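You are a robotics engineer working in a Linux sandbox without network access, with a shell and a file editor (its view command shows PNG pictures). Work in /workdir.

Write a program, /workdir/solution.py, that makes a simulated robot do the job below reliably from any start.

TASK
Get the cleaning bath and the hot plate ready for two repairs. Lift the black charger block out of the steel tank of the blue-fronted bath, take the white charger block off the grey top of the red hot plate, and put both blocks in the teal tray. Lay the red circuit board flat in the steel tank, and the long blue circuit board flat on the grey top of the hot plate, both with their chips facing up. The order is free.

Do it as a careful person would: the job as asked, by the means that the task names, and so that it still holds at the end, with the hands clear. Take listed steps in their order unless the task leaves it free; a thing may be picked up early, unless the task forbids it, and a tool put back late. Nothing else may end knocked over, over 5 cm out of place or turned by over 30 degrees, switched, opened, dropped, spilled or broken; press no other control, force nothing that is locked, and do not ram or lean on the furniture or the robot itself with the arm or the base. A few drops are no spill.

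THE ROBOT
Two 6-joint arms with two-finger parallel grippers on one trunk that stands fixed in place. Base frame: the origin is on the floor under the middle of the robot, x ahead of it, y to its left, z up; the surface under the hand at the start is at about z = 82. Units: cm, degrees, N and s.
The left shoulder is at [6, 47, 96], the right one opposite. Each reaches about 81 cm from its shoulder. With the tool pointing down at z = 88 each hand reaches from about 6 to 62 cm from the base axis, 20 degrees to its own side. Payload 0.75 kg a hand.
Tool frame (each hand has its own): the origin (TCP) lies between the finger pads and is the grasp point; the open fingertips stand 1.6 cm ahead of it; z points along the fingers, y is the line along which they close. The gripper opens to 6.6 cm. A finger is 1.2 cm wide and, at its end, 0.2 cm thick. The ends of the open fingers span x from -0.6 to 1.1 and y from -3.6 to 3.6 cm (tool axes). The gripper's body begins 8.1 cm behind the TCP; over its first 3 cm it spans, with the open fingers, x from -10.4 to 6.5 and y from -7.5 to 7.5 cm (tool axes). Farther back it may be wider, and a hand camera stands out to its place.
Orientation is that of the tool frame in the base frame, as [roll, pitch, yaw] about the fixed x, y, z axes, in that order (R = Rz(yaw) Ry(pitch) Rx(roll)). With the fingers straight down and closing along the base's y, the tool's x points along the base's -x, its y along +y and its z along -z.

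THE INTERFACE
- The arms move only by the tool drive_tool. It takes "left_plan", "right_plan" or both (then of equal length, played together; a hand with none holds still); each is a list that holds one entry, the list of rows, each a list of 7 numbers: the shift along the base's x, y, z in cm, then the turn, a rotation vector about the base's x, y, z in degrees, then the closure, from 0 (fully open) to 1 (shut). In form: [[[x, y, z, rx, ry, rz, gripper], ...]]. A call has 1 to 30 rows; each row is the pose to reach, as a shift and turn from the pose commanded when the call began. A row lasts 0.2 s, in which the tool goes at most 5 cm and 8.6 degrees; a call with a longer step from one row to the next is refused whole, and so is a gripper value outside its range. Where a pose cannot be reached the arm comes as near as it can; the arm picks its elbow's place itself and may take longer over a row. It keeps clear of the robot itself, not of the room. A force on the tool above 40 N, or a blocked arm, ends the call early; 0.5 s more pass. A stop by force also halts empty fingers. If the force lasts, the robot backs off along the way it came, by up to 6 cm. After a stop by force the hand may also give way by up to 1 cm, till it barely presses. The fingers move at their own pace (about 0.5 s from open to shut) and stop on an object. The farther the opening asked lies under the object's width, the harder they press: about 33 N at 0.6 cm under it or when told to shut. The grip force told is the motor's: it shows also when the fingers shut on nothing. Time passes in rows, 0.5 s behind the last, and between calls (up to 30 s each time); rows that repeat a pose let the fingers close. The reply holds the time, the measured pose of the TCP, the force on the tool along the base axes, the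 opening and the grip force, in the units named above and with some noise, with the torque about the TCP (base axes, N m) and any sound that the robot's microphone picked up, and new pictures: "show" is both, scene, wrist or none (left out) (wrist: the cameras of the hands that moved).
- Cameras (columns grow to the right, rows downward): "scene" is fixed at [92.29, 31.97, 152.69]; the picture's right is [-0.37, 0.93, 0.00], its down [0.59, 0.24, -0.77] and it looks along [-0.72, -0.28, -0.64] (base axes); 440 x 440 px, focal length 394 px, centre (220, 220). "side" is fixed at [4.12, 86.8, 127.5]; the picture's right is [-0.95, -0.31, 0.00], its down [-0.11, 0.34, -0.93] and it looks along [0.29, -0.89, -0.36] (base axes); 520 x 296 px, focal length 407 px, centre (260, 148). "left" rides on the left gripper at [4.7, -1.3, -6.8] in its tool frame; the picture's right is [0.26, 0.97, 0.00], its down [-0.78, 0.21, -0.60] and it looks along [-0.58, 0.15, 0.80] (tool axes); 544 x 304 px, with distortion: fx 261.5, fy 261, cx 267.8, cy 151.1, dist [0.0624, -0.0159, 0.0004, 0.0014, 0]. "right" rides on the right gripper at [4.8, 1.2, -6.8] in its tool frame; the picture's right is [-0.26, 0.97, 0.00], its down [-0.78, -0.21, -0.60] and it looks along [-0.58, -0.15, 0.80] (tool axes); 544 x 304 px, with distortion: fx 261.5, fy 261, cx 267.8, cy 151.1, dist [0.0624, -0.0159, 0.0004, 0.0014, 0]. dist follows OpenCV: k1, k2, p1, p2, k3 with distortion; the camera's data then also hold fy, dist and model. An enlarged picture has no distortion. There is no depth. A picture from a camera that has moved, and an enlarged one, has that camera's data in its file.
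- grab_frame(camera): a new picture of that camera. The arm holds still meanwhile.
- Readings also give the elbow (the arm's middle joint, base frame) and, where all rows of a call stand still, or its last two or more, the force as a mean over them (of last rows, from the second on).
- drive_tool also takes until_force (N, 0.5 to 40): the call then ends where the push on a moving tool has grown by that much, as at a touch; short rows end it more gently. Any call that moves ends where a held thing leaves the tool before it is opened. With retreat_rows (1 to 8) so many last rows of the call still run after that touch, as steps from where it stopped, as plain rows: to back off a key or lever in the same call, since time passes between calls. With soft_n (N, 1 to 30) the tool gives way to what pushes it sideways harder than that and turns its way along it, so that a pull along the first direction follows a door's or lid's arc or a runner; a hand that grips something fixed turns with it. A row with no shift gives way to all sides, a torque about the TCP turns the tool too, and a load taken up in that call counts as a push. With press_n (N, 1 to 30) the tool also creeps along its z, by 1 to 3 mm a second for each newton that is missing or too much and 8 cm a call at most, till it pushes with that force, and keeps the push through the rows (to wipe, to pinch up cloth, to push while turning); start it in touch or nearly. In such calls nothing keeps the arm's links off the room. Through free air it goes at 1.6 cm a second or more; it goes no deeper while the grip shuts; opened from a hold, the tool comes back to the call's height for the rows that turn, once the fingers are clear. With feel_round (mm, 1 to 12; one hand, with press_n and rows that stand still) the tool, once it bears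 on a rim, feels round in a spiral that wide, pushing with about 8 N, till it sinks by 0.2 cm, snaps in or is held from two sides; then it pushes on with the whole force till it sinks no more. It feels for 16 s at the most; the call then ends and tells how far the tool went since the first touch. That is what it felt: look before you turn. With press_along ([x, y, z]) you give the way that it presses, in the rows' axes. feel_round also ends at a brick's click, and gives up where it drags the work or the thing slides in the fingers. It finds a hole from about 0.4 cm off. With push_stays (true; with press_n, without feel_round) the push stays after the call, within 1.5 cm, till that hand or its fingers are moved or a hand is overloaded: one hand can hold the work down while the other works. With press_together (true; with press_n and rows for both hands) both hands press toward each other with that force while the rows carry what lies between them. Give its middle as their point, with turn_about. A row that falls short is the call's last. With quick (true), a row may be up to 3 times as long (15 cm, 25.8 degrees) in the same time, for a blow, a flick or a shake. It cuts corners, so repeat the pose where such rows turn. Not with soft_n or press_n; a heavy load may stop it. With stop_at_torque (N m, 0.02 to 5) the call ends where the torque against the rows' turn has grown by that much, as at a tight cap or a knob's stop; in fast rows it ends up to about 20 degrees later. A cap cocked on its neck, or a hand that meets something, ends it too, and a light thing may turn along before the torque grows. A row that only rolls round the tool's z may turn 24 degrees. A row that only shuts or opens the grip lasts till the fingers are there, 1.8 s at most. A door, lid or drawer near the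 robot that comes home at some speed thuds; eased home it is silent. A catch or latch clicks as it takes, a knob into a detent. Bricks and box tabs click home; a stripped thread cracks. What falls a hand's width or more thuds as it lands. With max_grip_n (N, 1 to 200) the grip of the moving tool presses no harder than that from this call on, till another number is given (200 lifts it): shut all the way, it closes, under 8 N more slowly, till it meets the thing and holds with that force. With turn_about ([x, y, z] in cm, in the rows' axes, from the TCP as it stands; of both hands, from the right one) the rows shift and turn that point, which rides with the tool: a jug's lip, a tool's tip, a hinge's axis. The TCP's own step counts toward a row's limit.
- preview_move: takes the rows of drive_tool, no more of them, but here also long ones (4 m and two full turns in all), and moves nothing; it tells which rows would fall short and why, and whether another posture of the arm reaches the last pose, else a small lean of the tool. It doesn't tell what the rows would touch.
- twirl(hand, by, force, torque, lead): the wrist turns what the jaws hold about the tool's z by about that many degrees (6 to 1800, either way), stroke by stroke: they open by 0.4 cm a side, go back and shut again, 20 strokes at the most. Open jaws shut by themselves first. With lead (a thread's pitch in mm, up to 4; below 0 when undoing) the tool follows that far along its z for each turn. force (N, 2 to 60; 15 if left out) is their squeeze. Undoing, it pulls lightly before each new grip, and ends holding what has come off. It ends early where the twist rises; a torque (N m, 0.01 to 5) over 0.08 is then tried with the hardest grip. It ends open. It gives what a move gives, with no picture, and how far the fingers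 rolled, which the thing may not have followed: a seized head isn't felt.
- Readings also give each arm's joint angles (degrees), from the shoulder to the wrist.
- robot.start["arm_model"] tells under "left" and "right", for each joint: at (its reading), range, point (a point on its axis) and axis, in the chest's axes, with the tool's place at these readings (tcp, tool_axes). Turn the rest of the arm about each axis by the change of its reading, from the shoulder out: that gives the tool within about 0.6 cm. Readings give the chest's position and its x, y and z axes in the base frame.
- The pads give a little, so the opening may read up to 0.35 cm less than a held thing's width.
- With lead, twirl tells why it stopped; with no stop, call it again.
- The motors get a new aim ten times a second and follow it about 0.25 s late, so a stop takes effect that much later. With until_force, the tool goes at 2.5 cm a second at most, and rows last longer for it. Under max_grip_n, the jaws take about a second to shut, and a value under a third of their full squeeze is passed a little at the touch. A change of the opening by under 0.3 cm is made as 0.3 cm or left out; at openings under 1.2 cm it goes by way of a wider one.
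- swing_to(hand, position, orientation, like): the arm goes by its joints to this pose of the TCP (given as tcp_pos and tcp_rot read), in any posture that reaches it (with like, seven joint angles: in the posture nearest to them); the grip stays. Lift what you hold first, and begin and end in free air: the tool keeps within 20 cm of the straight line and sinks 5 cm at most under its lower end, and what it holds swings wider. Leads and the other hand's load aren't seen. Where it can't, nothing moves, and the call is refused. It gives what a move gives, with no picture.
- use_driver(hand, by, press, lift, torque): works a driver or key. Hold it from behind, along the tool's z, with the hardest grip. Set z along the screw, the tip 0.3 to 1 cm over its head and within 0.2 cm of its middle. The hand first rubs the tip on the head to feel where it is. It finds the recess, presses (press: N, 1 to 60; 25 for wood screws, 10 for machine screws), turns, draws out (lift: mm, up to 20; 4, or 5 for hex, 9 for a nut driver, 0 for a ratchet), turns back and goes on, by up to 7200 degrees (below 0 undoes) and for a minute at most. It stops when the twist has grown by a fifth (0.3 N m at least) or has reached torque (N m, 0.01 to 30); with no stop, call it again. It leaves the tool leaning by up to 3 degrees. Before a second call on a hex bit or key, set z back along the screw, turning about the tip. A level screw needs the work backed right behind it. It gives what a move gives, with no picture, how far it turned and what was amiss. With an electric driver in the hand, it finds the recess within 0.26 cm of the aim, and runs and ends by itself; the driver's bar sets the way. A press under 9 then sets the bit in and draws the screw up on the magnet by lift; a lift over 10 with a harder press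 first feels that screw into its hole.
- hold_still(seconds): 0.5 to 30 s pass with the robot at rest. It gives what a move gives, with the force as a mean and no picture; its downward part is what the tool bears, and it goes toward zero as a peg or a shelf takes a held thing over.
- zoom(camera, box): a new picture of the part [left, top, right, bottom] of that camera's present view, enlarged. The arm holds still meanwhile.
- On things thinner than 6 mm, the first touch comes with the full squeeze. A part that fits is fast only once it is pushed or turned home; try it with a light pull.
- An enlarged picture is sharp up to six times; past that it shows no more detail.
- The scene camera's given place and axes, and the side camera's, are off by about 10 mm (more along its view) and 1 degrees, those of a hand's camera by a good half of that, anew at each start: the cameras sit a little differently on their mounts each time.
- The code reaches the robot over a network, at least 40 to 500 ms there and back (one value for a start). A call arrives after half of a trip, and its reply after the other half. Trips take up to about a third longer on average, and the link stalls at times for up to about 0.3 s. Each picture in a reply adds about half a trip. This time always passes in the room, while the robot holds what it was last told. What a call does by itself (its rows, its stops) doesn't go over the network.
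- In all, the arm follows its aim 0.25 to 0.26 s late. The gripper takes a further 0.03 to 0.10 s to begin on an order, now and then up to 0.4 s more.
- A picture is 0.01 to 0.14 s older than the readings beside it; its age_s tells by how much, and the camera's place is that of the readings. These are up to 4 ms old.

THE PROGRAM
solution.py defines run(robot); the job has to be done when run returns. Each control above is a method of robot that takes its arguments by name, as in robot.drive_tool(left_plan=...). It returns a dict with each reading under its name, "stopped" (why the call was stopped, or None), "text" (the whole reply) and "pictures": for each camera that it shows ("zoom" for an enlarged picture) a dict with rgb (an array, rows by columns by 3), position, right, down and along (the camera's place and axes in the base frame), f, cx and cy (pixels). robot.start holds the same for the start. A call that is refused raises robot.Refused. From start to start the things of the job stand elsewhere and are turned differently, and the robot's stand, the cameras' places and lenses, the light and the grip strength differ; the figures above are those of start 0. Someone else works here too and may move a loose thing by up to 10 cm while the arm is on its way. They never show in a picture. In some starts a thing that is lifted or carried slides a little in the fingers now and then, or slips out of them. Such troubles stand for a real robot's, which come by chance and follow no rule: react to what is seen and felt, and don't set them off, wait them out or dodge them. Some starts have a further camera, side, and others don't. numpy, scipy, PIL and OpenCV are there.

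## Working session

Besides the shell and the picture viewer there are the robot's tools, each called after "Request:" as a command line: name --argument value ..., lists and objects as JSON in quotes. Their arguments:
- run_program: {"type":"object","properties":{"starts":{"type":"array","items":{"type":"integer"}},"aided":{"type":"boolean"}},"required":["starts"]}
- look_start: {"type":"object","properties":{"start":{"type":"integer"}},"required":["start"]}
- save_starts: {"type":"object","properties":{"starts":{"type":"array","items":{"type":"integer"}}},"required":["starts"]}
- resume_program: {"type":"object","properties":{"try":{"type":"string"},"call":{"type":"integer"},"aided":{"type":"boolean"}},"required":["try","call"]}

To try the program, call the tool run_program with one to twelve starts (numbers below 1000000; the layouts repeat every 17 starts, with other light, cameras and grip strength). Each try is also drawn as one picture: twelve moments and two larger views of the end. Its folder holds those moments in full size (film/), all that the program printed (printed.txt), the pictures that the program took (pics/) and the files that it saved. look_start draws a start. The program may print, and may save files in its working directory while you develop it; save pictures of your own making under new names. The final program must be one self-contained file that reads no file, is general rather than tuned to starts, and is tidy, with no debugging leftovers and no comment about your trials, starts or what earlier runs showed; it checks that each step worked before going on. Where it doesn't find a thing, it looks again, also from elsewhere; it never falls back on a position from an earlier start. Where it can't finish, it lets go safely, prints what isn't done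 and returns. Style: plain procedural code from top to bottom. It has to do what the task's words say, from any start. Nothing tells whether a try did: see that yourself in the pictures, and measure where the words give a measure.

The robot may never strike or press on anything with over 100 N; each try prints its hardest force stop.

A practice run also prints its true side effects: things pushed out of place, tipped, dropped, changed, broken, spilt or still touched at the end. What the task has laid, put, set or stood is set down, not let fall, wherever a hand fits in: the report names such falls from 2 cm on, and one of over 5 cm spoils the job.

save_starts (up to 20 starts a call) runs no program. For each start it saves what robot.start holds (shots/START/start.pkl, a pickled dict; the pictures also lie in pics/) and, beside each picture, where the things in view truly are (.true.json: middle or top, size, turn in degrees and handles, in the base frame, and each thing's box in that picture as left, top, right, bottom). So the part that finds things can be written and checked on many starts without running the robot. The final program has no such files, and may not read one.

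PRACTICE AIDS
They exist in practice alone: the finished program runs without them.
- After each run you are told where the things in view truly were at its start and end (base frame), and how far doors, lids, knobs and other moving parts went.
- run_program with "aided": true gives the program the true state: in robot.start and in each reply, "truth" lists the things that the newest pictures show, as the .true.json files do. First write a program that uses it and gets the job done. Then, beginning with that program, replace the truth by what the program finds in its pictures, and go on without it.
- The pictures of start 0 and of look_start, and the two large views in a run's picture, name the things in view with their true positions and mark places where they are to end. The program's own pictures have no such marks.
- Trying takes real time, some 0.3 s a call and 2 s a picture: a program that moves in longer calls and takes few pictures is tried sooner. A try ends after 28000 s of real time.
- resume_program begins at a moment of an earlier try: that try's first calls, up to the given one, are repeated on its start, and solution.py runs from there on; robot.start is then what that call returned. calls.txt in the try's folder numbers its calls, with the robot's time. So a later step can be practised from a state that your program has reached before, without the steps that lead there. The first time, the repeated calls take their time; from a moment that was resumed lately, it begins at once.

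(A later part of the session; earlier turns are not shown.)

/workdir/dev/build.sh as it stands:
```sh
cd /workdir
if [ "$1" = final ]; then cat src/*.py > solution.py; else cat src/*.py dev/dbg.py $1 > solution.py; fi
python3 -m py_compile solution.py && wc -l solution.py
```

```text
truly, at the start (base frame, cm): wall charger middle [36.6, 33.1, 92.5], turned -92.0 degrees; job tray middle [41.0, 5.0, 83.2], turned 0.0 degrees; wall charger middle [43.4, -26.4, 92.5], turned -16.0 degrees; logic board middle [26.7, 4.4, 82.2], turned -179.0 degrees; ultrasonic bath tank top [36.7, 33.0, 91.2], turned -90.0 degrees; logic board middle [33.1, -9.9, 82.2], turned -93.0 degrees; preheater plate top [39.0, -29.0, 91.2], turned -90.0 degrees; preheater middle [39.0, -29.0, 86.6], turned -90.0 degrees; preheater heat dial middle [28.9, -29.3, 85.6], turned to 0.0 degrees (shut 0.0, open 240.0); ultrasonic bath stop button middle [27.8, 25.4, 87.0], slid to -0.0 (shut 0.0, open 0.3); ultrasonic bath start button middle [27.8, 29.0, 87.0], slid to -0.0 (shut 0.0, open 0.3); ultrasonic bath middle [36.8, 33.0, 89.3], turned -90.0 degrees; preheater power switch middle [29.6, -35.5, 86.0], turned to -12.0 degrees (shut -12.0, open 12.0); ultrasonic bath time dial middle [27.0, 34.0, 86.5], turned to 120.0 degrees (shut 0.0, open 240.0); tweezers middle [52.0, -18.0, 82.4], turned -80.0 degrees; mended lead left half middle [52.1, 12.3, 82.4]
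truly, at the end (base frame, cm): wall charger middle [40.3, 10.3, 83.7], turned -138.0 degrees; job tray middle [41.0, 5.1, 83.2], turned 0.0 degrees; wall charger middle [40.5, 0.4, 83.7], turned -1.0 degrees; logic board middle [35.9, 33.1, 91.4], turned -89.0 degrees; ultrasonic bath tank top [36.7, 33.1, 91.2], turned -90.0 degrees; logic board middle [39.7, -29.1, 91.4], turned -120.0 degrees; preheater plate top [39.0, -29.0, 91.2], turned -90.0 degrees; ultrasonic bath time dial middle [27.0, 34.0, 86.5], turned to 120.0 degrees (shut 0.0, open 240.0); ultrasonic bath start button middle [27.8, 29.0, 87.0], slid to -0.0 (shut 0.0, open 0.3); preheater power switch middle [29.6, -35.5, 86.0], turned to -12.0 degrees (shut -12.0, open 12.0); ultrasonic bath middle [36.7, 33.1, 89.3], turned -90.0 degrees; ultrasonic bath stop button middle [27.8, 25.4, 87.0], slid to -0.0 (shut 0.0, open 0.3); preheater heat dial middle [28.9, -29.3, 85.6], turned to 0.0 degrees (shut 0.0, open 240.0); preheater middle [39.0, -29.0, 86.6], turned -90.0 degrees; ultrasonic bath cord middle [43.8, 43.0, 83.0]; ultrasonic bath plug middle [42.9, 52.2, 84.1], turned -86.0 degrees
truly, parts that move: preheater heat dial turns from 0 (shut) to 240 (open) degrees: 0 at the start, 0 to 0 on the way, 0 at the end; ultrasonic bath stop button slides from 0 (shut) to 3 (open) mm: -0 at the start, -0 to -0 on the way, -0 at the end; ultrasonic bath start button slides from 0 (shut) to 3 (open) mm: -0 at the start, -0 to -0 on the way, -0 at the end; preheater power switch turns from -12 (shut) to 12 (open) degrees: -12 at the start, -12 to -12 on the way, -12 at the end; ultrasonic bath time dial turns from 0 (shut) to 240 (open) degrees: 120 at the start, 120 to 120 on the way, 120 at the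 end; board holder screw knob turns from 0 (shut) to 630 (open) degrees: 0 at the start, 0 to 0 on the way, 0 at the end
Done: the black charger is to lie in or on the tray.
Done: the white charger is to lie in or on the tray.
Done: the red board is to lie in or on the bath.
Done: the blue board is to lie in or on the hot plate.

start 123: the program ran to its end; ended at 417 s after 243 calls; force stops 0; side effects: none; picture: runs/015_start123/film.png
truly, at the start (base frame, cm): wall charger middle [36.6, 28.1, 92.5], turned -92.0 degrees; job tray middle [41.0, 0.0, 83.2], turned 0.0 degrees; wall charger middle [44.0, -33.5, 92.5], turned -142.0 degrees; logic board middle [27.7, 3.7, 82.2], turned -18.0 degrees; ultrasonic bath tank top [36.7, 28.0, 91.2], turned -90.0 degrees; logic board middle [31.0, -16.1, 82.2], turned -114.0 degrees; preheater plate top [39.0, -34.0, 91.2], turned -90.0 degrees; ultrasonic bath stop button middle [27.8, 20.4, 87.0], slid to -0.0 (shut 0.0, open 0.3); ultrasonic bath start button middle [27.8, 24.0, 87.0], slid to -0.0 (shut 0.0, open 0.3); ultrasonic bath middle [36.8, 28.0, 89.3], turned -90.0 degrees; ultrasonic bath time dial middle [27.0, 29.0, 86.5], turned to 120.0 degrees (shut 0.0, open 240.0); preheater heat dial middle [28.9, -34.3, 85.6], turned to 0.0 degrees (shut 0.0, open 240.0); preheater middle [39.0, -34.0, 86.6], turned -90.0 degrees; mended lead left half middle [52.1, 7.3, 82.4]; mended lead left plug middle [52.0, 13.6, 82.6], turned -88.0 degrees; preheater power switch middle [29.6, -40.5, 86.0], turned to -12.0 degrees (shut -12.0, open 12.0)
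truly, at the end (base frame, cm): wall charger middle [40.7, 5.1, 83.7], turned -139.0 degrees; job tray middle [41.2, -0.3, 83.2], turned 1.0 degrees; wall charger middle [40.2, -4.1, 83.7], turned -90.0 degrees; logic board middle [37.5, 28.5, 91.4], turned 93.0 degrees; ultrasonic bath tank top [36.7, 28.1, 91.2], turned -90.0 degrees; logic board middle [39.5, -34.2, 91.4], turned -140.0 degrees; preheater plate top [39.0, -34.0, 91.2], turned -90.0 degrees; ultrasonic bath time dial middle [27.0, 29.0, 86.5], turned to 120.0 degrees (shut 0.0, open 240.0); preheater power switch middle [29.6, -40.5, 86.0], turned to -12.0 degrees (shut -12.0, open 12.0); preheater heat dial middle [29.0, -34.3, 85.6], turned to 0.0 degrees (shut 0.0, open 240.0); ultrasonic bath start button middle [27.8, 24.0, 87.0], slid to -0.0 (shut 0.0, open 0.3); ultrasonic bath middle [36.8, 28.1, 89.3], turned -90.0 degrees; ultrasonic bath stop button middle [27.8, 20.4, 87.0], slid to -0.0 (shut 0.0, open 0.3); preheater middle [39.0, -34.0, 86.6], turned -90.0 degrees; ultrasonic bath plug middle [43.1, 47.0, 84.1], turned -87.0 degrees; ultrasonic bath cord middle [43.8, 38.0, 83.1]
truly, parts that move: ultrasonic bath stop button slides from 0 (shut) to 3 (open) mm: -0 at the start, -0 to -0 on the way, -0 at the end; ultrasonic bath start button slides from 0 (shut) to 3 (open) mm: -0 at the start, -0 to -0 on the way, -0 at the end; ultrasonic bath time dial turns from 0 (shut) to 240 (open) degrees: 120 at the start, 120 to 120 on the way, 120 at the end; preheater heat dial turns from 0 (shut) to 240 (open) degrees: 0 at the start, 0 to 0 on the way, 0 at the end; preheater power switch turns from -12 (shut) to 12 (open) degrees: -12 at the start, -12 to -12 on the way, -12 at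 the end; board holder screw knob turns from 0 (shut) to 630 (open) degrees: 0 at the start, 0 to 0 on the way, 0 at the end
Done: the black charger is to lie in or on the tray.
Done: the white charger is to lie in or on the tray.
Done: the red board is to lie in or on the bath.
Done: the blue board is to lie in or on the hot plate.
```

```bash
cd /workdir && cp solution.py dev/final_v4.py && cp -r src src_v4 && ls runs/015_start112 runs/015_start112/film | head -40
```

```text
runs/015_start112:
calls.txt
film
film.png
pics
printed.txt
solution.py

runs/015_start112/film:
00_0s.png
01_25s.png
02_50s.png
03_77s.png
04_105s.png
05_136s.png
06_182s.png
07_228s.png
08_283s.png
09_354s.png
10_437s.png
11_520s.png
```

View /workdir/runs/015_start112/film.png

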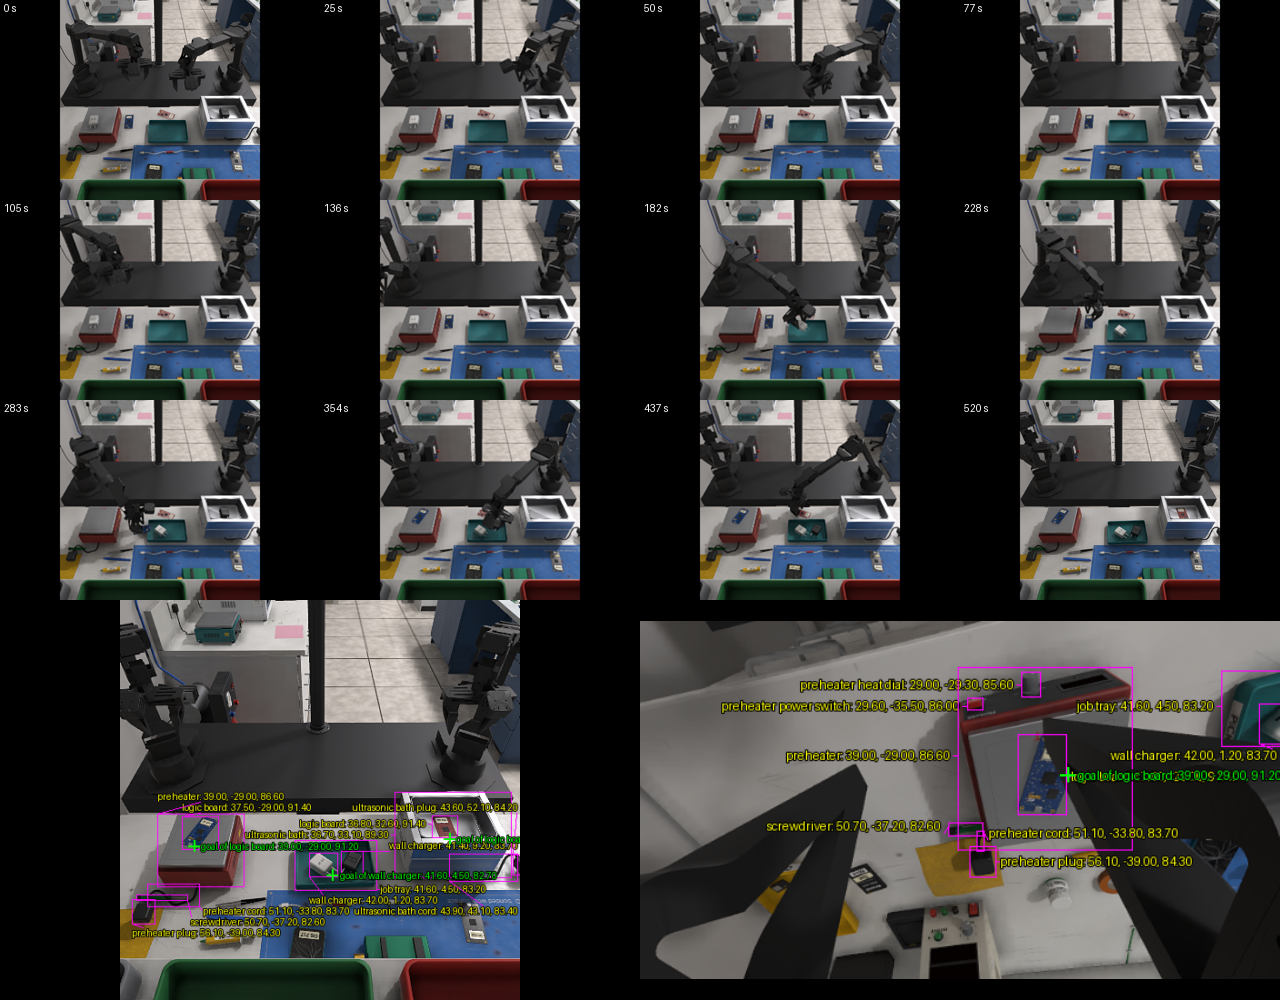

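```bash
cd /workdir && sh dev/build.sh && cat dev/ev.sh dev/slips.py | head -60
```

```text
1192 solution.py
# usage: ev.sh RUN START [FROMPATTERN] [N]
grep -v "^ *$" /workdir/runs/$1_start$2/printed.txt | awk -v p="${3:-.}" '$0~p{f=1} f' | grep -E "DROP|TRUTH|!!|^[a-z].*:|slide |DELIV|FAILED|NOT CONF|carried|squeezed|^\[.*\] put" | sed -E 's/\[[0-9]+\.[0-9], [0-9]+\.[0-9], [0-9]+\.[0-9]\]\)/)/g; s/ +/ /g' | cut -c1-${5:-190} | head -${4:-60}
import pickle,sys,glob,re
exec(open('/workdir/dev/off.py').read())
for f in sorted(glob.glob(f'/workdir/runs/{sys.argv[1]}_start*/views.pkl')):
    d=pickle.load(open(f,'rb')); prev=None
    for c,r,kw in d['log']:
        h=list(kw)[0].split('_')[0]
        if r['stopped'] and 'left the tool' in r['stopped']:
            rows=np.array(kw[h+'_plan'][0]); row=int(re.findall(r'stopped in row (\d+)',r['text'])[0]); p0=np.array(prev[h+'_tcp_pos'])
            nxt=[v for v in d['views'] if v.call>c][0]
            tr=[(t['centre'],t['tilt'],t['yaw']) for t in nxt.truth if t['name']=='logic board' and t['centre'][0]<54]
            print(f.split('/')[-2],c,h,'row',row,'/',len(rows),'from',p0.round(0),'at',(p0+rows[row-1,:3]).round(0),'rest',np.round(r[h+'_tcp_pos'],0),round(r[h+'_tcp_rot'][2]-180),[l[7:] for l in r['text'].split('\n') if 'heard' in l],tr[:2])
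        prev=r
```

Request:
run_program --starts '[200,201,202,203,204,205,206,207,208,209,210,211]' --aided true

```text
start 200: the program ran to its end; ended at 438 s after 255 calls; force stops 0; side effects: none; picture: runs/016_start200/film.png
truly, at the start (base frame, cm): wall charger middle [36.6, 33.1, 92.5], turned -92.0 degrees; job tray middle [41.0, 5.0, 83.2], turned 0.0 degrees; wall charger middle [35.1, -24.8, 92.5], turned 114.0 degrees; logic board middle [27.3, 11.6, 82.2], turned 71.0 degrees; ultrasonic bath tank top [36.7, 33.1, 91.2], turned -90.0 degrees; logic board middle [38.8, -13.1, 82.2], turned 47.0 degrees; preheater plate top [39.0, -29.0, 91.2], turned -90.0 degrees; ultrasonic bath stop button middle [27.8, 25.4, 87.0], slid to -0.0 (shut 0.0, open 0.3); ultrasonic bath start button middle [27.8, 29.0, 87.0], slid to -0.0 (shut 0.0, open 0.3); ultrasonic bath middle [36.7, 33.1, 89.3], turned -90.0 degrees; ultrasonic bath time dial middle [27.0, 34.0, 86.5], turned to 120.0 degrees (shut 0.0, open 240.0); preheater heat dial middle [29.0, -29.3, 85.6], turned to 0.0 degrees (shut 0.0, open 240.0); preheater middle [39.0, -29.0, 86.6], turned -90.0 degrees; mended lead left plug middle [52.0, 18.6, 82.6], turned -88.0 degrees; preheater power switch middle [29.6, -35.5, 86.0], turned to -12.0 degrees (shut -12.0, open 12.0); mended lead left half middle [52.1, 12.3, 82.4]
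truly, at the end (base frame, cm): wall charger middle [40.5, 9.9, 83.7], turned -129.0 degrees; job tray middle [41.4, 4.7, 83.2], turned 0.0 degrees; wall charger middle [40.8, 0.9, 83.7], turned 138.0 degrees; logic board middle [35.7, 33.0, 91.4], turned 92.0 degrees; ultrasonic bath tank top [36.7, 33.1, 91.2], turned -90.0 degrees; logic board middle [39.5, -29.2, 91.4], turned 31.0 degrees; preheater plate top [39.0, -29.0, 91.2], turned -90.0 degrees; ultrasonic bath time dial middle [27.0, 34.0, 86.5], turned to 120.0 degrees (shut 0.0, open 240.0); ultrasonic bath start button middle [27.8, 29.0, 87.0], slid to -0.0 (shut 0.0, open 0.3); ultrasonic bath middle [36.7, 33.1, 89.3], turned -90.0 degrees; preheater power switch middle [29.6, -35.5, 86.0], turned to -12.0 degrees (shut -12.0, open 12.0); ultrasonic bath stop button middle [27.8, 25.4, 87.0], slid to -0.0 (shut 0.0, open 0.3); preheater heat dial middle [29.0, -29.3, 85.6], turned to 0.0 degrees (shut 0.0, open 240.0); preheater middle [39.0, -29.0, 86.6], turned -90.0 degrees; ultrasonic bath cord middle [43.7, 43.0, 83.0]; ultrasonic bath plug middle [42.8, 52.2, 84.1], turned -86.0 degrees
truly, parts that move: ultrasonic bath stop button slides from 0 (shut) to 3 (open) mm: -0 at the start, -0 to -0 on the way, -0 at the end; ultrasonic bath start button slides from 0 (shut) to 3 (open) mm: -0 at the start, -0 to -0 on the way, -0 at the end; ultrasonic bath time dial turns from 0 (shut) to 240 (open) degrees: 120 at the start, 120 to 120 on the way, 120 at the end; preheater heat dial turns from 0 (shut) to 240 (open) degrees: 0 at the start, 0 to 0 on the way, 0 at the end; preheater power switch turns from -12 (shut) to 12 (open) degrees: -12 at the start, -12 to -12 on the way, -12 at the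 end; board holder screw knob turns from 0 (shut) to 630 (open) degrees: 0 at the start, 0 to 0 on the way, 0 at the end
                                                                                                                                                                                                                                                                                                                                                                                                                                                                                                                                                                                                                                                                                                                                                                                                                                                                                                                                                                                                                                                                                                                                                                                                                                                                                                                                                                                                                                                                                                                                                                                                                                                                                                                                                                                                                                                                                                                                                                                                                                                                                                                                                                                                                                                                                                                                                                       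                                                    ['white charger:ok', 'blue board:ok', 'black charger:ok', 'red board:ok', 'white charger:ok', 'blue board:ok', 'black charger:ok', 'red board:ok'] 255 calls 56 pictures

start 201: the program ran to its end; ended at 447 s after 262 calls; force stops 0; side effects: none; picture: runs/016_start201/film.png
truly, at the start (base frame, cm): wall charger middle [41.6, 33.1, 92.5], turned -92.0 degrees; job tray middle [46.0, 5.0, 83.2], turned 0.0 degrees; wall charger middle [45.8, -32.5, 92.5], turned 24.0 degrees; logic board middle [34.1, 6.8, 82.2], turned -156.0 degrees; logic board middle [43.0, -11.4, 82.2], turned 53.0 degrees; preheater plate top [44.0, -29.0, 91.2], turned -90.0 degrees; ultrasonic bath stop button middle [32.8, 25.4, 87.0], slid to -0.0 (shut 0.0, open 0.3); ultrasonic bath start button middle [32.8, 29.0, 87.0], slid to -0.0 (shut 0.0, open 0.3); ultrasonic bath middle [41.8, 33.0, 89.3], turned -90.0 degrees; ultrasonic bath time dial middle [32.0, 34.0, 86.5], turned to 120.0 degrees (shut 0.0, open 240.0); preheater heat dial middle [33.9, -29.3, 85.6], turned to 0.0 degrees (shut 0.0, open 240.0); preheater middle [44.0, -29.0, 86.6], turned -90.0 degrees; preheater power switch middle [34.6, -35.5, 86.0], turned to -12.0 degrees (shut -12.0, open 12.0); mended lead left plug middle [57.0, 18.6, 82.6], turned -88.0 degrees; mended lead left half middle [57.1, 12.3, 82.4]; sleeved splice middle [57.5, 5.5, 82.6], turned -88.0 degrees
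truly, at the end (base frame, cm): wall charger middle [45.0, 10.0, 83.7], turned -138.0 degrees; job tray middle [46.1, 5.1, 83.2], turned 0.0 degrees; wall charger middle [46.0, 1.0, 83.7], turned 1.0 degrees; logic board middle [40.9, 32.6, 91.4], turned -90.0 degrees; ultrasonic bath tank top [41.7, 33.1, 91.2], turned -90.0 degrees; logic board middle [44.3, -29.3, 91.4], turned 31.0 degrees; preheater plate top [44.0, -29.0, 91.2], turned -90.0 degrees; ultrasonic bath time dial middle [32.0, 34.0, 86.5], turned to 120.0 degrees (shut 0.0, open 240.0); preheater power switch middle [34.6, -35.5, 86.0], turned to -12.0 degrees (shut -12.0, open 12.0); ultrasonic bath middle [41.8, 33.1, 89.3], turned -90.0 degrees; preheater heat dial middle [33.9, -29.3, 85.6], turned to 0.0 degrees (shut 0.0, open 240.0); preheater middle [44.0, -29.0, 86.6], turned -90.0 degrees; ultrasonic bath cord middle [48.8, 43.0, 83.1]; ultrasonic bath plug middle [48.1, 52.0, 84.1], turned -87.0 degrees; preheater cord middle [56.1, -33.8, 83.7]; screwdriver middle [55.7, -37.2, 82.6], turned 0.0 degrees
truly, parts that move: ultrasonic bath stop button slides from 0 (shut) to 3 (open) mm: -0 at the start, -0 to -0 on the way, -0 at the end; ultrasonic bath start button slides from 0 (shut) to 3 (open) mm: -0 at the start, -0 to -0 on the way, -0 at the end; ultrasonic bath time dial turns from 0 (shut) to 240 (open) degrees: 120 at the start, 120 to 120 on the way, 120 at the end; preheater heat dial turns from 0 (shut) to 240 (open) degrees: 0 at the start, 0 to 0 on the way, 0 at the end; preheater power switch turns from -12 (shut) to 12 (open) degrees: -12 at the start, -12 to -12 on the way, -12 at the end; board holder screw knob turns from 0 (shut) to 630 (open) degrees: 0 at the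 start, 0 to 0 on the way, 0 at the end
                                                                                                                                                                                                                                                                                                                                                                                                                                                                                                                                                                                                                                                                                                                                                                                                                                                                                                                                                                                                                                                                                                                                                                                                                                                                                                                                                                                                                                                                                                                                                                                                                                                                                                                                                                                                                                                                                                                                                                                                                                                                                                                                                                                                                                                                                                                                                                                                                   ['white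 charger:ok', 'blue board:ok', 'black charger:ok', 'slid', 'red board:ok', 'white charger:ok', 'blue board:ok', 'black charger:ok', 'red board:ok'] 262 calls 56 pictures

start 202: the program ran to its end; ended at 545 s after 333 calls; force stops 1, the hardest at 40 N; side effects: none; picture: runs/016_start202/film.png
truly, at the start (base frame, cm): wall charger middle [36.6, 28.1, 92.5], turned -92.0 degrees; job tray middle [41.0, 0.0, 83.2], turned 0.0 degrees; wall charger middle [33.8, -31.0, 92.5], turned -65.0 degrees; logic board middle [26.9, 10.3, 82.2], turned -123.0 degrees; ultrasonic bath tank top [36.7, 28.1, 91.2], turned -90.0 degrees; logic board middle [35.1, -21.6, 82.2], turned 88.0 degrees; preheater plate top [39.0, -34.0, 91.2], turned -90.0 degrees; ultrasonic bath middle [36.7, 28.1, 89.3], turned -90.0 degrees; mended lead left plug middle [52.0, 13.6, 82.6], turned -88.0 degrees; mended lead left half middle [52.1, 7.3, 82.4]; sleeved splice middle [52.5, 0.5, 82.6], turned -88.0 degrees; preheater heat dial middle [29.0, -34.3, 85.6], turned to 0.0 degrees (shut 0.0, open 240.0); preheater middle [39.0, -34.0, 86.6], turned -90.0 degrees; mended lead right half middle [52.9, -6.3, 82.4]; ultrasonic bath cord middle [43.9, 38.1, 83.3]; preheater power switch middle [29.6, -40.5, 86.0], turned to -12.0 degrees (shut -12.0, open 12.0)
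truly, at the end (base frame, cm): wall charger middle [41.5, 5.8, 83.7], turned -131.0 degrees; job tray middle [41.3, 1.5, 83.2], turned -3.0 degrees; wall charger middle [40.5, -2.3, 83.7], turned -43.0 degrees; logic board middle [36.7, 27.8, 91.4], turned -90.0 degrees; ultrasonic bath tank top [36.7, 28.1, 91.2], turned -90.0 degrees; logic board middle [38.2, -33.5, 91.4], turned 113.0 degrees; preheater plate top [39.0, -34.0, 91.2], turned -90.0 degrees; preheater power switch middle [29.6, -40.5, 86.0], turned to -12.0 degrees (shut -12.0, open 12.0); preheater heat dial middle [29.0, -34.3, 85.6], turned to 0.0 degrees (shut 0.0, open 240.0); ultrasonic bath middle [36.8, 28.1, 89.3], turned -90.0 degrees; preheater middle [39.0, -34.0, 86.6], turned -90.0 degrees; ultrasonic bath plug middle [43.6, 47.1, 84.2], turned -88.0 degrees; ultrasonic bath cord middle [43.9, 38.1, 83.4]; preheater cord middle [51.1, -38.8, 83.7]; screwdriver middle [50.7, -42.2, 82.6], turned 0.0 degrees; preheater plug middle [56.1, -44.0, 84.3], turned -90.0 degrees
truly, parts that move: preheater heat dial turns from 0 (shut) to 240 (open) degrees: 0 at the start, 0 to 0 on the way, 0 at the end; preheater power switch turns from -12 (shut) to 12 (open) degrees: -12 at the start, -12 to -12 on the way, -12 at the end; ultrasonic bath time dial turns from 0 (shut) to 240 (open) degrees: 120 at the start, 120 to 120 on the way, 120 at the end; ultrasonic bath start button slides from 0 (shut) to 3 (open) mm: -0 at the start, -0 to -0 on the way, -0 at the end; ultrasonic bath stop button slides from 0 (shut) to 3 (open) mm: -0 at the start, -0 to -0 on the way, -0 at the end; board holder screw knob turns from 0 (shut) to 630 (open) degrees: 0 at the start, 0 to 0 on the way, 0 at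 the end; board holder jaw slides from 0 (shut) to 14 (open) mm: 0 at the start, 0 to 0 on the way, 0 at the end
                                                                                                                                                                                                                                                                                                                                                                                                                                                                                                                                                                                                                                                                                                                                                                                                                                                                                                                                                                                                                                                                                                                                                                                                                                                                                                                                                                                                                                                                                                                                                                                                                                                                                                                                                                                                                                                                                                                                                                                                                                                                                                                                                                                                                                                                                                                                     ['white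 charger:ok', 'slid', '! the force on the tool passed ', '!: the held thing left the tool', 'blue board:ok', 'black charger:ok', 'slid', 'red board:ok', 'white charger:ok', 'blue board:ok', 'black charger:ok', 'red board:ok'] 333 calls 68 pictures

start 203: the program ran to its end; ended at 448 s after 278 calls; force stops 0; side effects: none; picture: runs/016_start203/film.png
truly, at the start (base frame, cm): wall charger middle [41.6, 33.1, 92.5], turned -92.0 degrees; job tray middle [46.0, 5.0, 83.2], turned 0.0 degrees; wall charger middle [47.7, -32.0, 92.5], turned 108.0 degrees; logic board middle [31.1, 13.4, 82.2], turned -11.0 degrees; ultrasonic bath tank top [41.7, 33.1, 91.2], turned -90.0 degrees; logic board middle [35.7, -13.5, 82.2], turned -20.0 degrees; preheater plate top [44.0, -29.0, 91.2], turned -90.0 degrees; ultrasonic bath stop button middle [32.8, 25.4, 87.0], slid to -0.0 (shut 0.0, open 0.3); ultrasonic bath start button middle [32.8, 29.0, 87.0], slid to -0.0 (shut 0.0, open 0.3); preheater heat dial middle [34.0, -29.3, 85.6], turned to 0.0 degrees (shut 0.0, open 240.0); preheater middle [44.0, -29.0, 86.6], turned -90.0 degrees; ultrasonic bath middle [41.7, 33.1, 89.3], turned -90.0 degrees; ultrasonic bath time dial middle [32.0, 34.0, 86.5], turned to 120.0 degrees (shut 0.0, open 240.0); preheater power switch middle [34.6, -35.5, 86.0], turned to -12.0 degrees (shut -12.0, open 12.0); tweezers middle [57.0, -18.0, 82.4], turned -80.0 degrees; mended lead left half middle [57.1, 12.3, 82.4]
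truly, at the end (base frame, cm): wall charger middle [46.6, 9.1, 83.7], turned -141.0 degrees; job tray middle [46.7, 4.4, 83.2], turned 1.0 degrees; wall charger middle [47.3, 0.9, 83.7], turned 141.0 degrees; logic board middle [40.7, 33.1, 91.4], turned -88.0 degrees; ultrasonic bath tank top [41.7, 33.1, 91.2], turned -90.0 degrees; logic board middle [44.3, -29.7, 91.4], turned -50.0 degrees; preheater plate top [44.0, -29.0, 91.2], turned -90.0 degrees; ultrasonic bath time dial middle [32.0, 34.0, 86.5], turned to 120.0 degrees (shut 0.0, open 240.0); preheater power switch middle [34.6, -35.5, 86.0], turned to -12.0 degrees (shut -12.0, open 12.0); ultrasonic bath start button middle [32.8, 29.0, 87.0], slid to -0.0 (shut 0.0, open 0.3); preheater heat dial middle [34.0, -29.3, 85.6], turned to 0.0 degrees (shut 0.0, open 240.0); ultrasonic bath stop button middle [32.8, 25.4, 87.0], slid to -0.0 (shut 0.0, open 0.3); ultrasonic bath middle [41.7, 33.1, 89.3], turned -90.0 degrees; preheater middle [44.0, -29.0, 86.6], turned -90.0 degrees; ultrasonic bath cord middle [48.7, 43.0, 83.0]; ultrasonic bath plug middle [47.8, 52.2, 84.1], turned -86.0 degrees
truly, parts that move: ultrasonic bath stop button slides from 0 (shut) to 3 (open) mm: -0 at the start, -0 to -0 on the way, -0 at the end; ultrasonic bath start button slides from 0 (shut) to 3 (open) mm: -0 at the start, -0 to -0 on the way, -0 at the end; preheater heat dial turns from 0 (shut) to 240 (open) degrees: 0 at the start, 0 to 0 on the way, 0 at the end; ultrasonic bath time dial turns from 0 (shut) to 240 (open) degrees: 120 at the start, 120 to 120 on the way, 120 at the end; preheater power switch turns from -12 (shut) to 12 (open) degrees: -12 at the start, -12 to -12 on the way, -12 at the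 end; board holder screw knob turns from 0 (shut) to 630 (open) degrees: 0 at the start, 0 to 0 on the way, 0 at the end
                                                                                                                                                                                                                                                                                                                                                                                                                                                                                                                                                                                                                                                                                                                                                                                                                                                                                                                                                                                                                                                                                                                                                                                                                                                                                                                                                                                                                                                                                                                                                                                                                                                                                                                                                                                                                                                                                                                                                                                                                                                                                                                                                                                                                                                                                                                                                                       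                 ['white charger:ok', 'blue board:ok', 'black charger:ok', '! the held thing left the tool;', 'red board:ok', 'white charger:ok', 'blue board:ok', 'black charger:ok', 'red board:ok'] 278 calls 58 pictures

start 204: the program ran to its end; ended at 478 s after 264 calls; force stops 0; side effects: none; picture: runs/016_start204/film.png
truly, at the start (base frame, cm): wall charger middle [36.6, 38.1, 92.5], turned -92.0 degrees; job tray middle [42.0, 10.5, 83.4], turned 2.0 degrees; wall charger middle [42.3, -25.5, 92.5], turned -34.0 degrees; logic board middle [31.4, 6.2, 82.2], turned 177.0 degrees; ultrasonic bath tank top [36.7, 38.1, 91.2], turned -90.0 degrees; logic board middle [30.5, -7.5, 82.2], turned 76.0 degrees; preheater plate top [39.0, -24.0, 91.2], turned -90.0 degrees; preheater middle [39.0, -24.0, 86.6], turned -90.0 degrees; preheater heat dial middle [29.0, -24.3, 85.6], turned to 0.0 degrees (shut 0.0, open 240.0); tweezers middle [52.0, -13.0, 82.4], turned -80.0 degrees; mended lead right plug middle [53.0, -2.6, 82.6], turned -88.0 degrees; preheater power switch middle [29.6, -30.5, 86.0], turned to -12.0 degrees (shut -12.0, open 12.0); ultrasonic bath stop button middle [27.8, 30.4, 87.0], slid to -0.0 (shut 0.0, open 0.3); mended lead right half middle [52.9, 3.7, 82.4]; ultrasonic bath start button middle [27.8, 34.0, 87.0], slid to -0.0 (shut 0.0, open 0.3); pry tool middle [56.0, -13.9, 82.3], turned -94.0 degrees
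truly, at the end (base frame, cm): wall charger middle [41.1, 15.2, 83.8], turned -132.0 degrees; job tray middle [41.9, 9.5, 83.4], turned 7.0 degrees; wall charger middle [41.7, 4.2, 83.8], turned 7.0 degrees; logic board middle [37.2, 39.2, 91.4], turned -87.0 degrees; ultrasonic bath tank top [36.7, 38.1, 91.2], turned -90.0 degrees; logic board middle [39.7, -24.4, 91.4], turned 49.0 degrees; preheater plate top [39.0, -24.0, 91.2], turned -90.0 degrees; ultrasonic bath middle [36.7, 38.1, 89.3], turned -90.0 degrees; preheater power switch middle [29.6, -30.5, 86.0], turned to -12.0 degrees (shut -12.0, open 12.0); preheater heat dial middle [29.0, -24.3, 85.6], turned to 0.0 degrees (shut 0.0, open 240.0); preheater middle [39.0, -24.0, 86.6], turned -90.0 degrees; ultrasonic bath cord middle [43.8, 48.0, 83.1]; ultrasonic bath plug middle [43.0, 57.0, 84.1], turned -87.0 degrees; screwdriver middle [50.7, -32.2, 82.6], turned 0.0 degrees; preheater cord middle [51.1, -28.8, 83.7]; mended lead left plug middle [52.0, 23.6, 82.6], turned -88.0 degrees
truly, parts that move: preheater heat dial turns from 0 (shut) to 240 (open) degrees: 0 at the start, 0 to 0 on the way, 0 at the end; preheater power switch turns from -12 (shut) to 12 (open) degrees: -12 at the start, -12 to -12 on the way, -12 at the end; ultrasonic bath stop button slides from 0 (shut) to 3 (open) mm: -0 at the start, -0 to -0 on the way, -0 at the end; ultrasonic bath start button slides from 0 (shut) to 3 (open) mm: -0 at the start, -0 to -0 on the way, -0 at the end; ultrasonic bath time dial turns from 0 (shut) to 240 (open) degrees: 120 at the start, 120 to 120 on the way, 120 at the end; bench power supply voltage dial turns from 0 (shut) to 240 (open) degrees: 0 at the start, 0 to 0 on the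 way, 0 at the end; board holder screw knob turns from 0 (shut) to 630 (open) degrees: 0 at the start, 0 to 0 on the way, 0 at the end; board holder jaw slides from 0 (shut) to 14 (open) mm: 0 at the start, 0 to 0 on the way, 0 at the end
                                                                                                                                                                                                                                                                                                                                                                                                                                                                                                                                                                                                                                                                                                                                                                                                                                                                                                                                                                                                                                                                                                                                                                                                                                                                                                                                                                                                                                                                                                                                                                                                                                                                                                                                                                                                                                                                                                                                                                                                                                                                                                                                                                                                                                                 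                                                                                                                                                                  ['white charger:ok', 'blue board:ok', 'black charger:ok', 'slid', 'red board:ok', 'white charger:ok', 'blue board:ok', 'black charger:ok', 'red board:ok'] 264 calls 56 pictures

start 205: the program ran to its end; ended at 417 s after 257 calls; force stops 0; side effects: none; picture: runs/016_start205/film.png
truly, at the start (base frame, cm): wall charger middle [41.6, 33.1, 92.5], turned -92.0 degrees; job tray middle [46.0, 5.0, 83.2], turned 0.0 degrees; wall charger middle [38.5, -31.2, 92.5], turned -146.0 degrees; logic board middle [32.4, 6.8, 82.2], turned 145.0 degrees; ultrasonic bath tank top [41.7, 33.1, 91.2], turned -90.0 degrees; logic board middle [32.0, -12.8, 82.2], turned 161.0 degrees; preheater plate top [44.0, -29.0, 91.2], turned -90.0 degrees; ultrasonic bath stop button middle [32.8, 25.4, 87.0], slid to -0.0 (shut 0.0, open 0.3); ultrasonic bath start button middle [32.8, 29.0, 87.0], slid to -0.0 (shut 0.0, open 0.3); preheater heat dial middle [34.0, -29.3, 85.6], turned to 0.0 degrees (shut 0.0, open 240.0); preheater middle [44.0, -29.0, 86.6], turned -90.0 degrees; ultrasonic bath middle [41.7, 33.1, 89.3], turned -90.0 degrees; ultrasonic bath time dial middle [32.0, 34.0, 86.5], turned to 120.0 degrees (shut 0.0, open 240.0); preheater power switch middle [34.6, -35.5, 86.0], turned to -12.0 degrees (shut -12.0, open 12.0); mended lead left half middle [57.1, 12.3, 82.4]; tweezers middle [57.0, -18.0, 82.4], turned -80.0 degrees
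truly, at the end (base frame, cm): wall charger middle [45.8, 9.6, 83.7], turned -129.0 degrees; job tray middle [46.1, 4.9, 83.2], turned 0.0 degrees; wall charger middle [46.0, 1.4, 83.7], turned 179.0 degrees; logic board middle [42.4, 33.2, 91.4], turned -89.0 degrees; ultrasonic bath tank top [41.7, 33.1, 91.2], turned -90.0 degrees; logic board middle [43.7, -29.8, 91.4], turned 129.0 degrees; preheater plate top [44.0, -29.0, 91.2], turned -90.0 degrees; ultrasonic bath time dial middle [32.0, 34.0, 86.5], turned to 120.0 degrees (shut 0.0, open 240.0); preheater power switch middle [34.6, -35.5, 86.0], turned to -12.0 degrees (shut -12.0, open 12.0); preheater heat dial middle [34.0, -29.3, 85.6], turned to 0.0 degrees (shut 0.0, open 240.0); ultrasonic bath middle [41.7, 33.1, 89.3], turned -90.0 degrees; preheater middle [44.0, -29.0, 86.6], turned -90.0 degrees; ultrasonic bath cord middle [48.8, 43.0, 83.0]; ultrasonic bath plug middle [47.8, 52.2, 84.1], turned -86.0 degrees; preheater cord middle [56.1, -33.8, 83.7]; screwdriver middle [55.7, -37.2, 82.6], turned 0.0 degrees
truly, parts that move: ultrasonic bath stop button slides from 0 (shut) to 3 (open) mm: -0 at the start, -0 to -0 on the way, -0 at the end; ultrasonic bath start button slides from 0 (shut) to 3 (open) mm: -0 at the start, -0 to -0 on the way, -0 at the end; preheater heat dial turns from 0 (shut) to 240 (open) degrees: 0 at the start, 0 to 0 on the way, 0 at the end; ultrasonic bath time dial turns from 0 (shut) to 240 (open) degrees: 120 at the start, 120 to 120 on the way, 120 at the end; preheater power switch turns from -12 (shut) to 12 (open) degrees: -12 at the start, -12 to -12 on the way, -12 at the end; board holder screw knob turns from 0 (shut) to 630 (open) degrees: 0 at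 the start, 0 to 0 on the way, 0 at the end; board holder jaw slides from 0 (shut) to 14 (open) mm: 0 at the start, 0 to 0 on the way, 0 at the end
                                                                                                                                                                                                                                                                                                                                                                                                                                                                                                                                                                                                                                                                                                                                                                                                                                                                                                                                                                                                                                                                                                                                                                                                                                                                                                                                                                                                                                                                                                                                                                                                                                                                                                                                                                                                                                                                                                                                                                                                                                                                                                                                                                                                                                                                                                                                            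                                                       ['moved? white charger', 'white charger:ok', 'blue board:ok', 'black charger:ok', 'red board:ok', 'white charger:ok', 'blue board:ok', 'black charger:ok', 'red board:ok'] 257 calls 56 pictures

start 206: the program ran to its end; ended at 435 s after 258 calls; force stops 0; side effects: none; picture: runs/016_start206/film.png
truly, at the start (base frame, cm): wall charger middle [36.6, 33.1, 92.5], turned -92.0 degrees; job tray middle [41.0, 5.0, 83.2], turned 0.0 degrees; wall charger middle [38.5, -31.1, 92.5], turned -33.0 degrees; logic board middle [28.0, 7.5, 82.2], turned 18.0 degrees; ultrasonic bath tank top [36.7, 33.0, 91.2], turned -90.0 degrees; logic board middle [27.2, -8.3, 82.2], turned -26.0 degrees; preheater plate top [39.0, -29.0, 91.2], turned -90.0 degrees; ultrasonic bath stop button middle [27.8, 25.4, 87.0], slid to -0.0 (shut 0.0, open 0.3); ultrasonic bath start button middle [27.8, 29.0, 87.0], slid to -0.0 (shut 0.0, open 0.3); ultrasonic bath middle [36.8, 33.0, 89.3], turned -90.0 degrees; ultrasonic bath time dial middle [27.0, 34.0, 86.5], turned to 120.0 degrees (shut 0.0, open 240.0); preheater heat dial middle [28.9, -29.3, 85.6], turned to 0.0 degrees (shut 0.0, open 240.0); preheater middle [39.0, -29.0, 86.6], turned -90.0 degrees; mended lead left plug middle [52.0, 18.6, 82.6], turned -88.0 degrees; mended lead left half middle [52.1, 12.3, 82.4]; preheater power switch middle [29.6, -35.5, 86.0], turned to -12.0 degrees (shut -12.0, open 12.0)
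truly, at the end (base frame, cm): wall charger middle [40.5, 9.9, 83.7], turned -121.0 degrees; job tray middle [40.9, 4.7, 83.2], turned 0.0 degrees; wall charger middle [41.0, 0.9, 83.7], turned -2.0 degrees; logic board middle [35.1, 33.8, 91.3], turned 89.0 degrees; ultrasonic bath tank top [36.7, 33.1, 91.2], turned -90.0 degrees; logic board middle [38.1, -29.8, 91.4], turned -60.0 degrees; preheater plate top [39.0, -29.0, 91.2], turned -90.0 degrees; ultrasonic bath time dial middle [27.0, 34.0, 86.5], turned to 120.0 degrees (shut 0.0, open 240.0); ultrasonic bath start button middle [27.8, 29.0, 87.0], slid to -0.0 (shut 0.0, open 0.3); preheater power switch middle [29.6, -35.5, 86.0], turned to -12.0 degrees (shut -12.0, open 12.0); ultrasonic bath stop button middle [27.8, 25.4, 87.0], slid to -0.0 (shut 0.0, open 0.3); ultrasonic bath middle [36.8, 33.1, 89.3], turned -90.0 degrees; preheater heat dial middle [28.9, -29.3, 85.6], turned to 0.0 degrees (shut 0.0, open 240.0); preheater middle [39.0, -29.0, 86.6], turned -90.0 degrees; ultrasonic bath cord middle [43.8, 43.0, 83.1]; ultrasonic bath plug middle [43.1, 52.0, 84.1], turned -88.0 degrees
truly, parts that move: ultrasonic bath stop button slides from 0 (shut) to 3 (open) mm: -0 at the start, -0 to -0 on the way, -0 at the end; ultrasonic bath start button slides from 0 (shut) to 3 (open) mm: -0 at the start, -0 to -0 on the way, -0 at the end; ultrasonic bath time dial turns from 0 (shut) to 240 (open) degrees: 120 at the start, 120 to 120 on the way, 120 at the end; preheater heat dial turns from 0 (shut) to 240 (open) degrees: 0 at the start, 0 to 0 on the way, 0 at the end; preheater power switch turns from -12 (shut) to 12 (open) degrees: -12 at the start, -12 to -12 on the way, -12 at the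 end; board holder screw knob turns from 0 (shut) to 630 (open) degrees: 0 at the start, 0 to 0 on the way, 0 at the end; board holder jaw slides from 0 (shut) to 14 (open) mm: 0 at the start, 0 to 0 on the way, 0 at the end
                                                                                                                                                                                                                                                                                                                                                                                                                                                                                                                                                                                                                                                                                                                                                                                                                                                                                                                                                                                                                                                                                                                                                                                                                                                                                                                                                                                                                                                                                                                                                                                                                                                                                                                                                                                                                                                                                                                                                                                                                                                                                                                                                                                                                                                               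                                                                                                                                    ['moved? white charger', 'white charger:ok', 'blue board:ok', 'black charger:ok', 'red board:ok', 'white charger:ok', 'blue board:ok', 'black charger:ok', 'red board:ok'] 258 calls 56 pictures

start 207: the program ran to its end; ended at 441 s after 281 calls; force stops 0; side effects: none; picture: runs/016_start207/film.png
truly, at the start (base frame, cm): wall charger middle [36.6, 33.1, 92.5], turned -92.0 degrees; job tray middle [41.0, 5.0, 83.2], turned 0.0 degrees; wall charger middle [43.4, -26.4, 92.5], turned -16.0 degrees; logic board middle [26.7, 4.4, 82.2], turned -179.0 degrees; ultrasonic bath tank top [36.7, 33.0, 91.2], turned -90.0 degrees; logic board middle [33.1, -9.9, 82.2], turned -93.0 degrees; preheater plate top [39.0, -29.0, 91.2], turned -90.0 degrees; ultrasonic bath stop button middle [27.8, 25.4, 87.0], slid to -0.0 (shut 0.0, open 0.3); preheater middle [39.0, -29.0, 86.6], turned -90.0 degrees; ultrasonic bath middle [36.8, 33.0, 89.3], turned -90.0 degrees; preheater heat dial middle [28.9, -29.3, 85.6], turned to 0.0 degrees (shut 0.0, open 240.0); ultrasonic bath time dial middle [27.0, 34.0, 86.5], turned to 120.0 degrees (shut 0.0, open 240.0); mended lead right plug middle [53.0, -7.6, 82.6], turned -88.0 degrees; mended lead left half middle [52.1, 12.3, 82.4]; tweezers middle [52.0, -18.0, 82.4], turned -80.0 degrees; mended lead left plug middle [52.0, 18.6, 82.6], turned -88.0 degrees
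truly, at the end (base frame, cm): wall charger middle [40.5, 10.7, 83.7], turned -130.0 degrees; job tray middle [41.1, 5.6, 83.2], turned 0.0 degrees; wall charger middle [40.8, 1.7, 83.7], turned -1.0 degrees; logic board middle [35.9, 32.9, 91.4], turned -89.0 degrees; ultrasonic bath tank top [36.7, 33.1, 91.2], turned -90.0 degrees; logic board middle [39.3, -28.9, 91.4], turned -119.0 degrees; preheater plate top [39.0, -29.0, 91.2], turned -90.0 degrees; preheater power switch middle [29.6, -35.5, 86.0], turned to -12.0 degrees (shut -12.0, open 12.0); ultrasonic bath middle [36.7, 33.1, 89.3], turned -90.0 degrees; preheater heat dial middle [28.9, -29.3, 85.6], turned to 0.0 degrees (shut 0.0, open 240.0); preheater middle [39.0, -29.0, 86.6], turned -90.0 degrees; ultrasonic bath cord middle [43.8, 43.0, 83.1]; ultrasonic bath plug middle [43.0, 52.0, 84.1], turned -87.0 degrees; preheater cord middle [51.1, -33.8, 83.7]; screwdriver middle [50.7, -37.2, 82.6], turned 0.0 degrees; preheater plug middle [56.0, -39.0, 84.3], turned -90.0 degrees
truly, parts that move: ultrasonic bath stop button slides from 0 (shut) to 3 (open) mm: -0 at the start, -0 to -0 on the way, -0 at the end; preheater heat dial turns from 0 (shut) to 240 (open) degrees: 0 at the start, 0 to 0 on the way, 0 at the end; ultrasonic bath time dial turns from 0 (shut) to 240 (open) degrees: 120 at the start, 120 to 120 on the way, 120 at the end; preheater power switch turns from -12 (shut) to 12 (open) degrees: -12 at the start, -12 to -12 on the way, -12 at the end; ultrasonic bath start button slides from 0 (shut) to 3 (open) mm: -0 at the start, -0 to -0 on the way, -0 at the end; board holder screw knob turns from 0 (shut) to 630 (open) degrees: 0 at the start, 0 to 0 on the way, 0 at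 the end; board holder jaw slides from 0 (shut) to 14 (open) mm: 0 at the start, 0 to 0 on the way, 0 at the end
                                                                                                                                                                                                                                                                                                                                                                                                                                                                                                                                                                                                                                                                                                                                                                                                                                                                                                                                                                                                                                                                                                                                                                                                                                                                                                                                                                                                                                                                                                                                                                                                                                                                                                                                                                                                                                                                                                                                                                                                                                                                                                                                                                                                                                                                                                                                                                               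                ['white charger:ok', 'blue board:ok', 'black charger:ok', 'moved? red board', 'slid', 'red board:ok', 'white charger:ok', 'blue board:ok', 'black charger:ok', 'red board:ok'] 281 calls 61 pictures

start 208: the program ran to its end; ended at 480 s after 248 calls; force stops 0; side effects: none; picture: runs/016_start208/film.png
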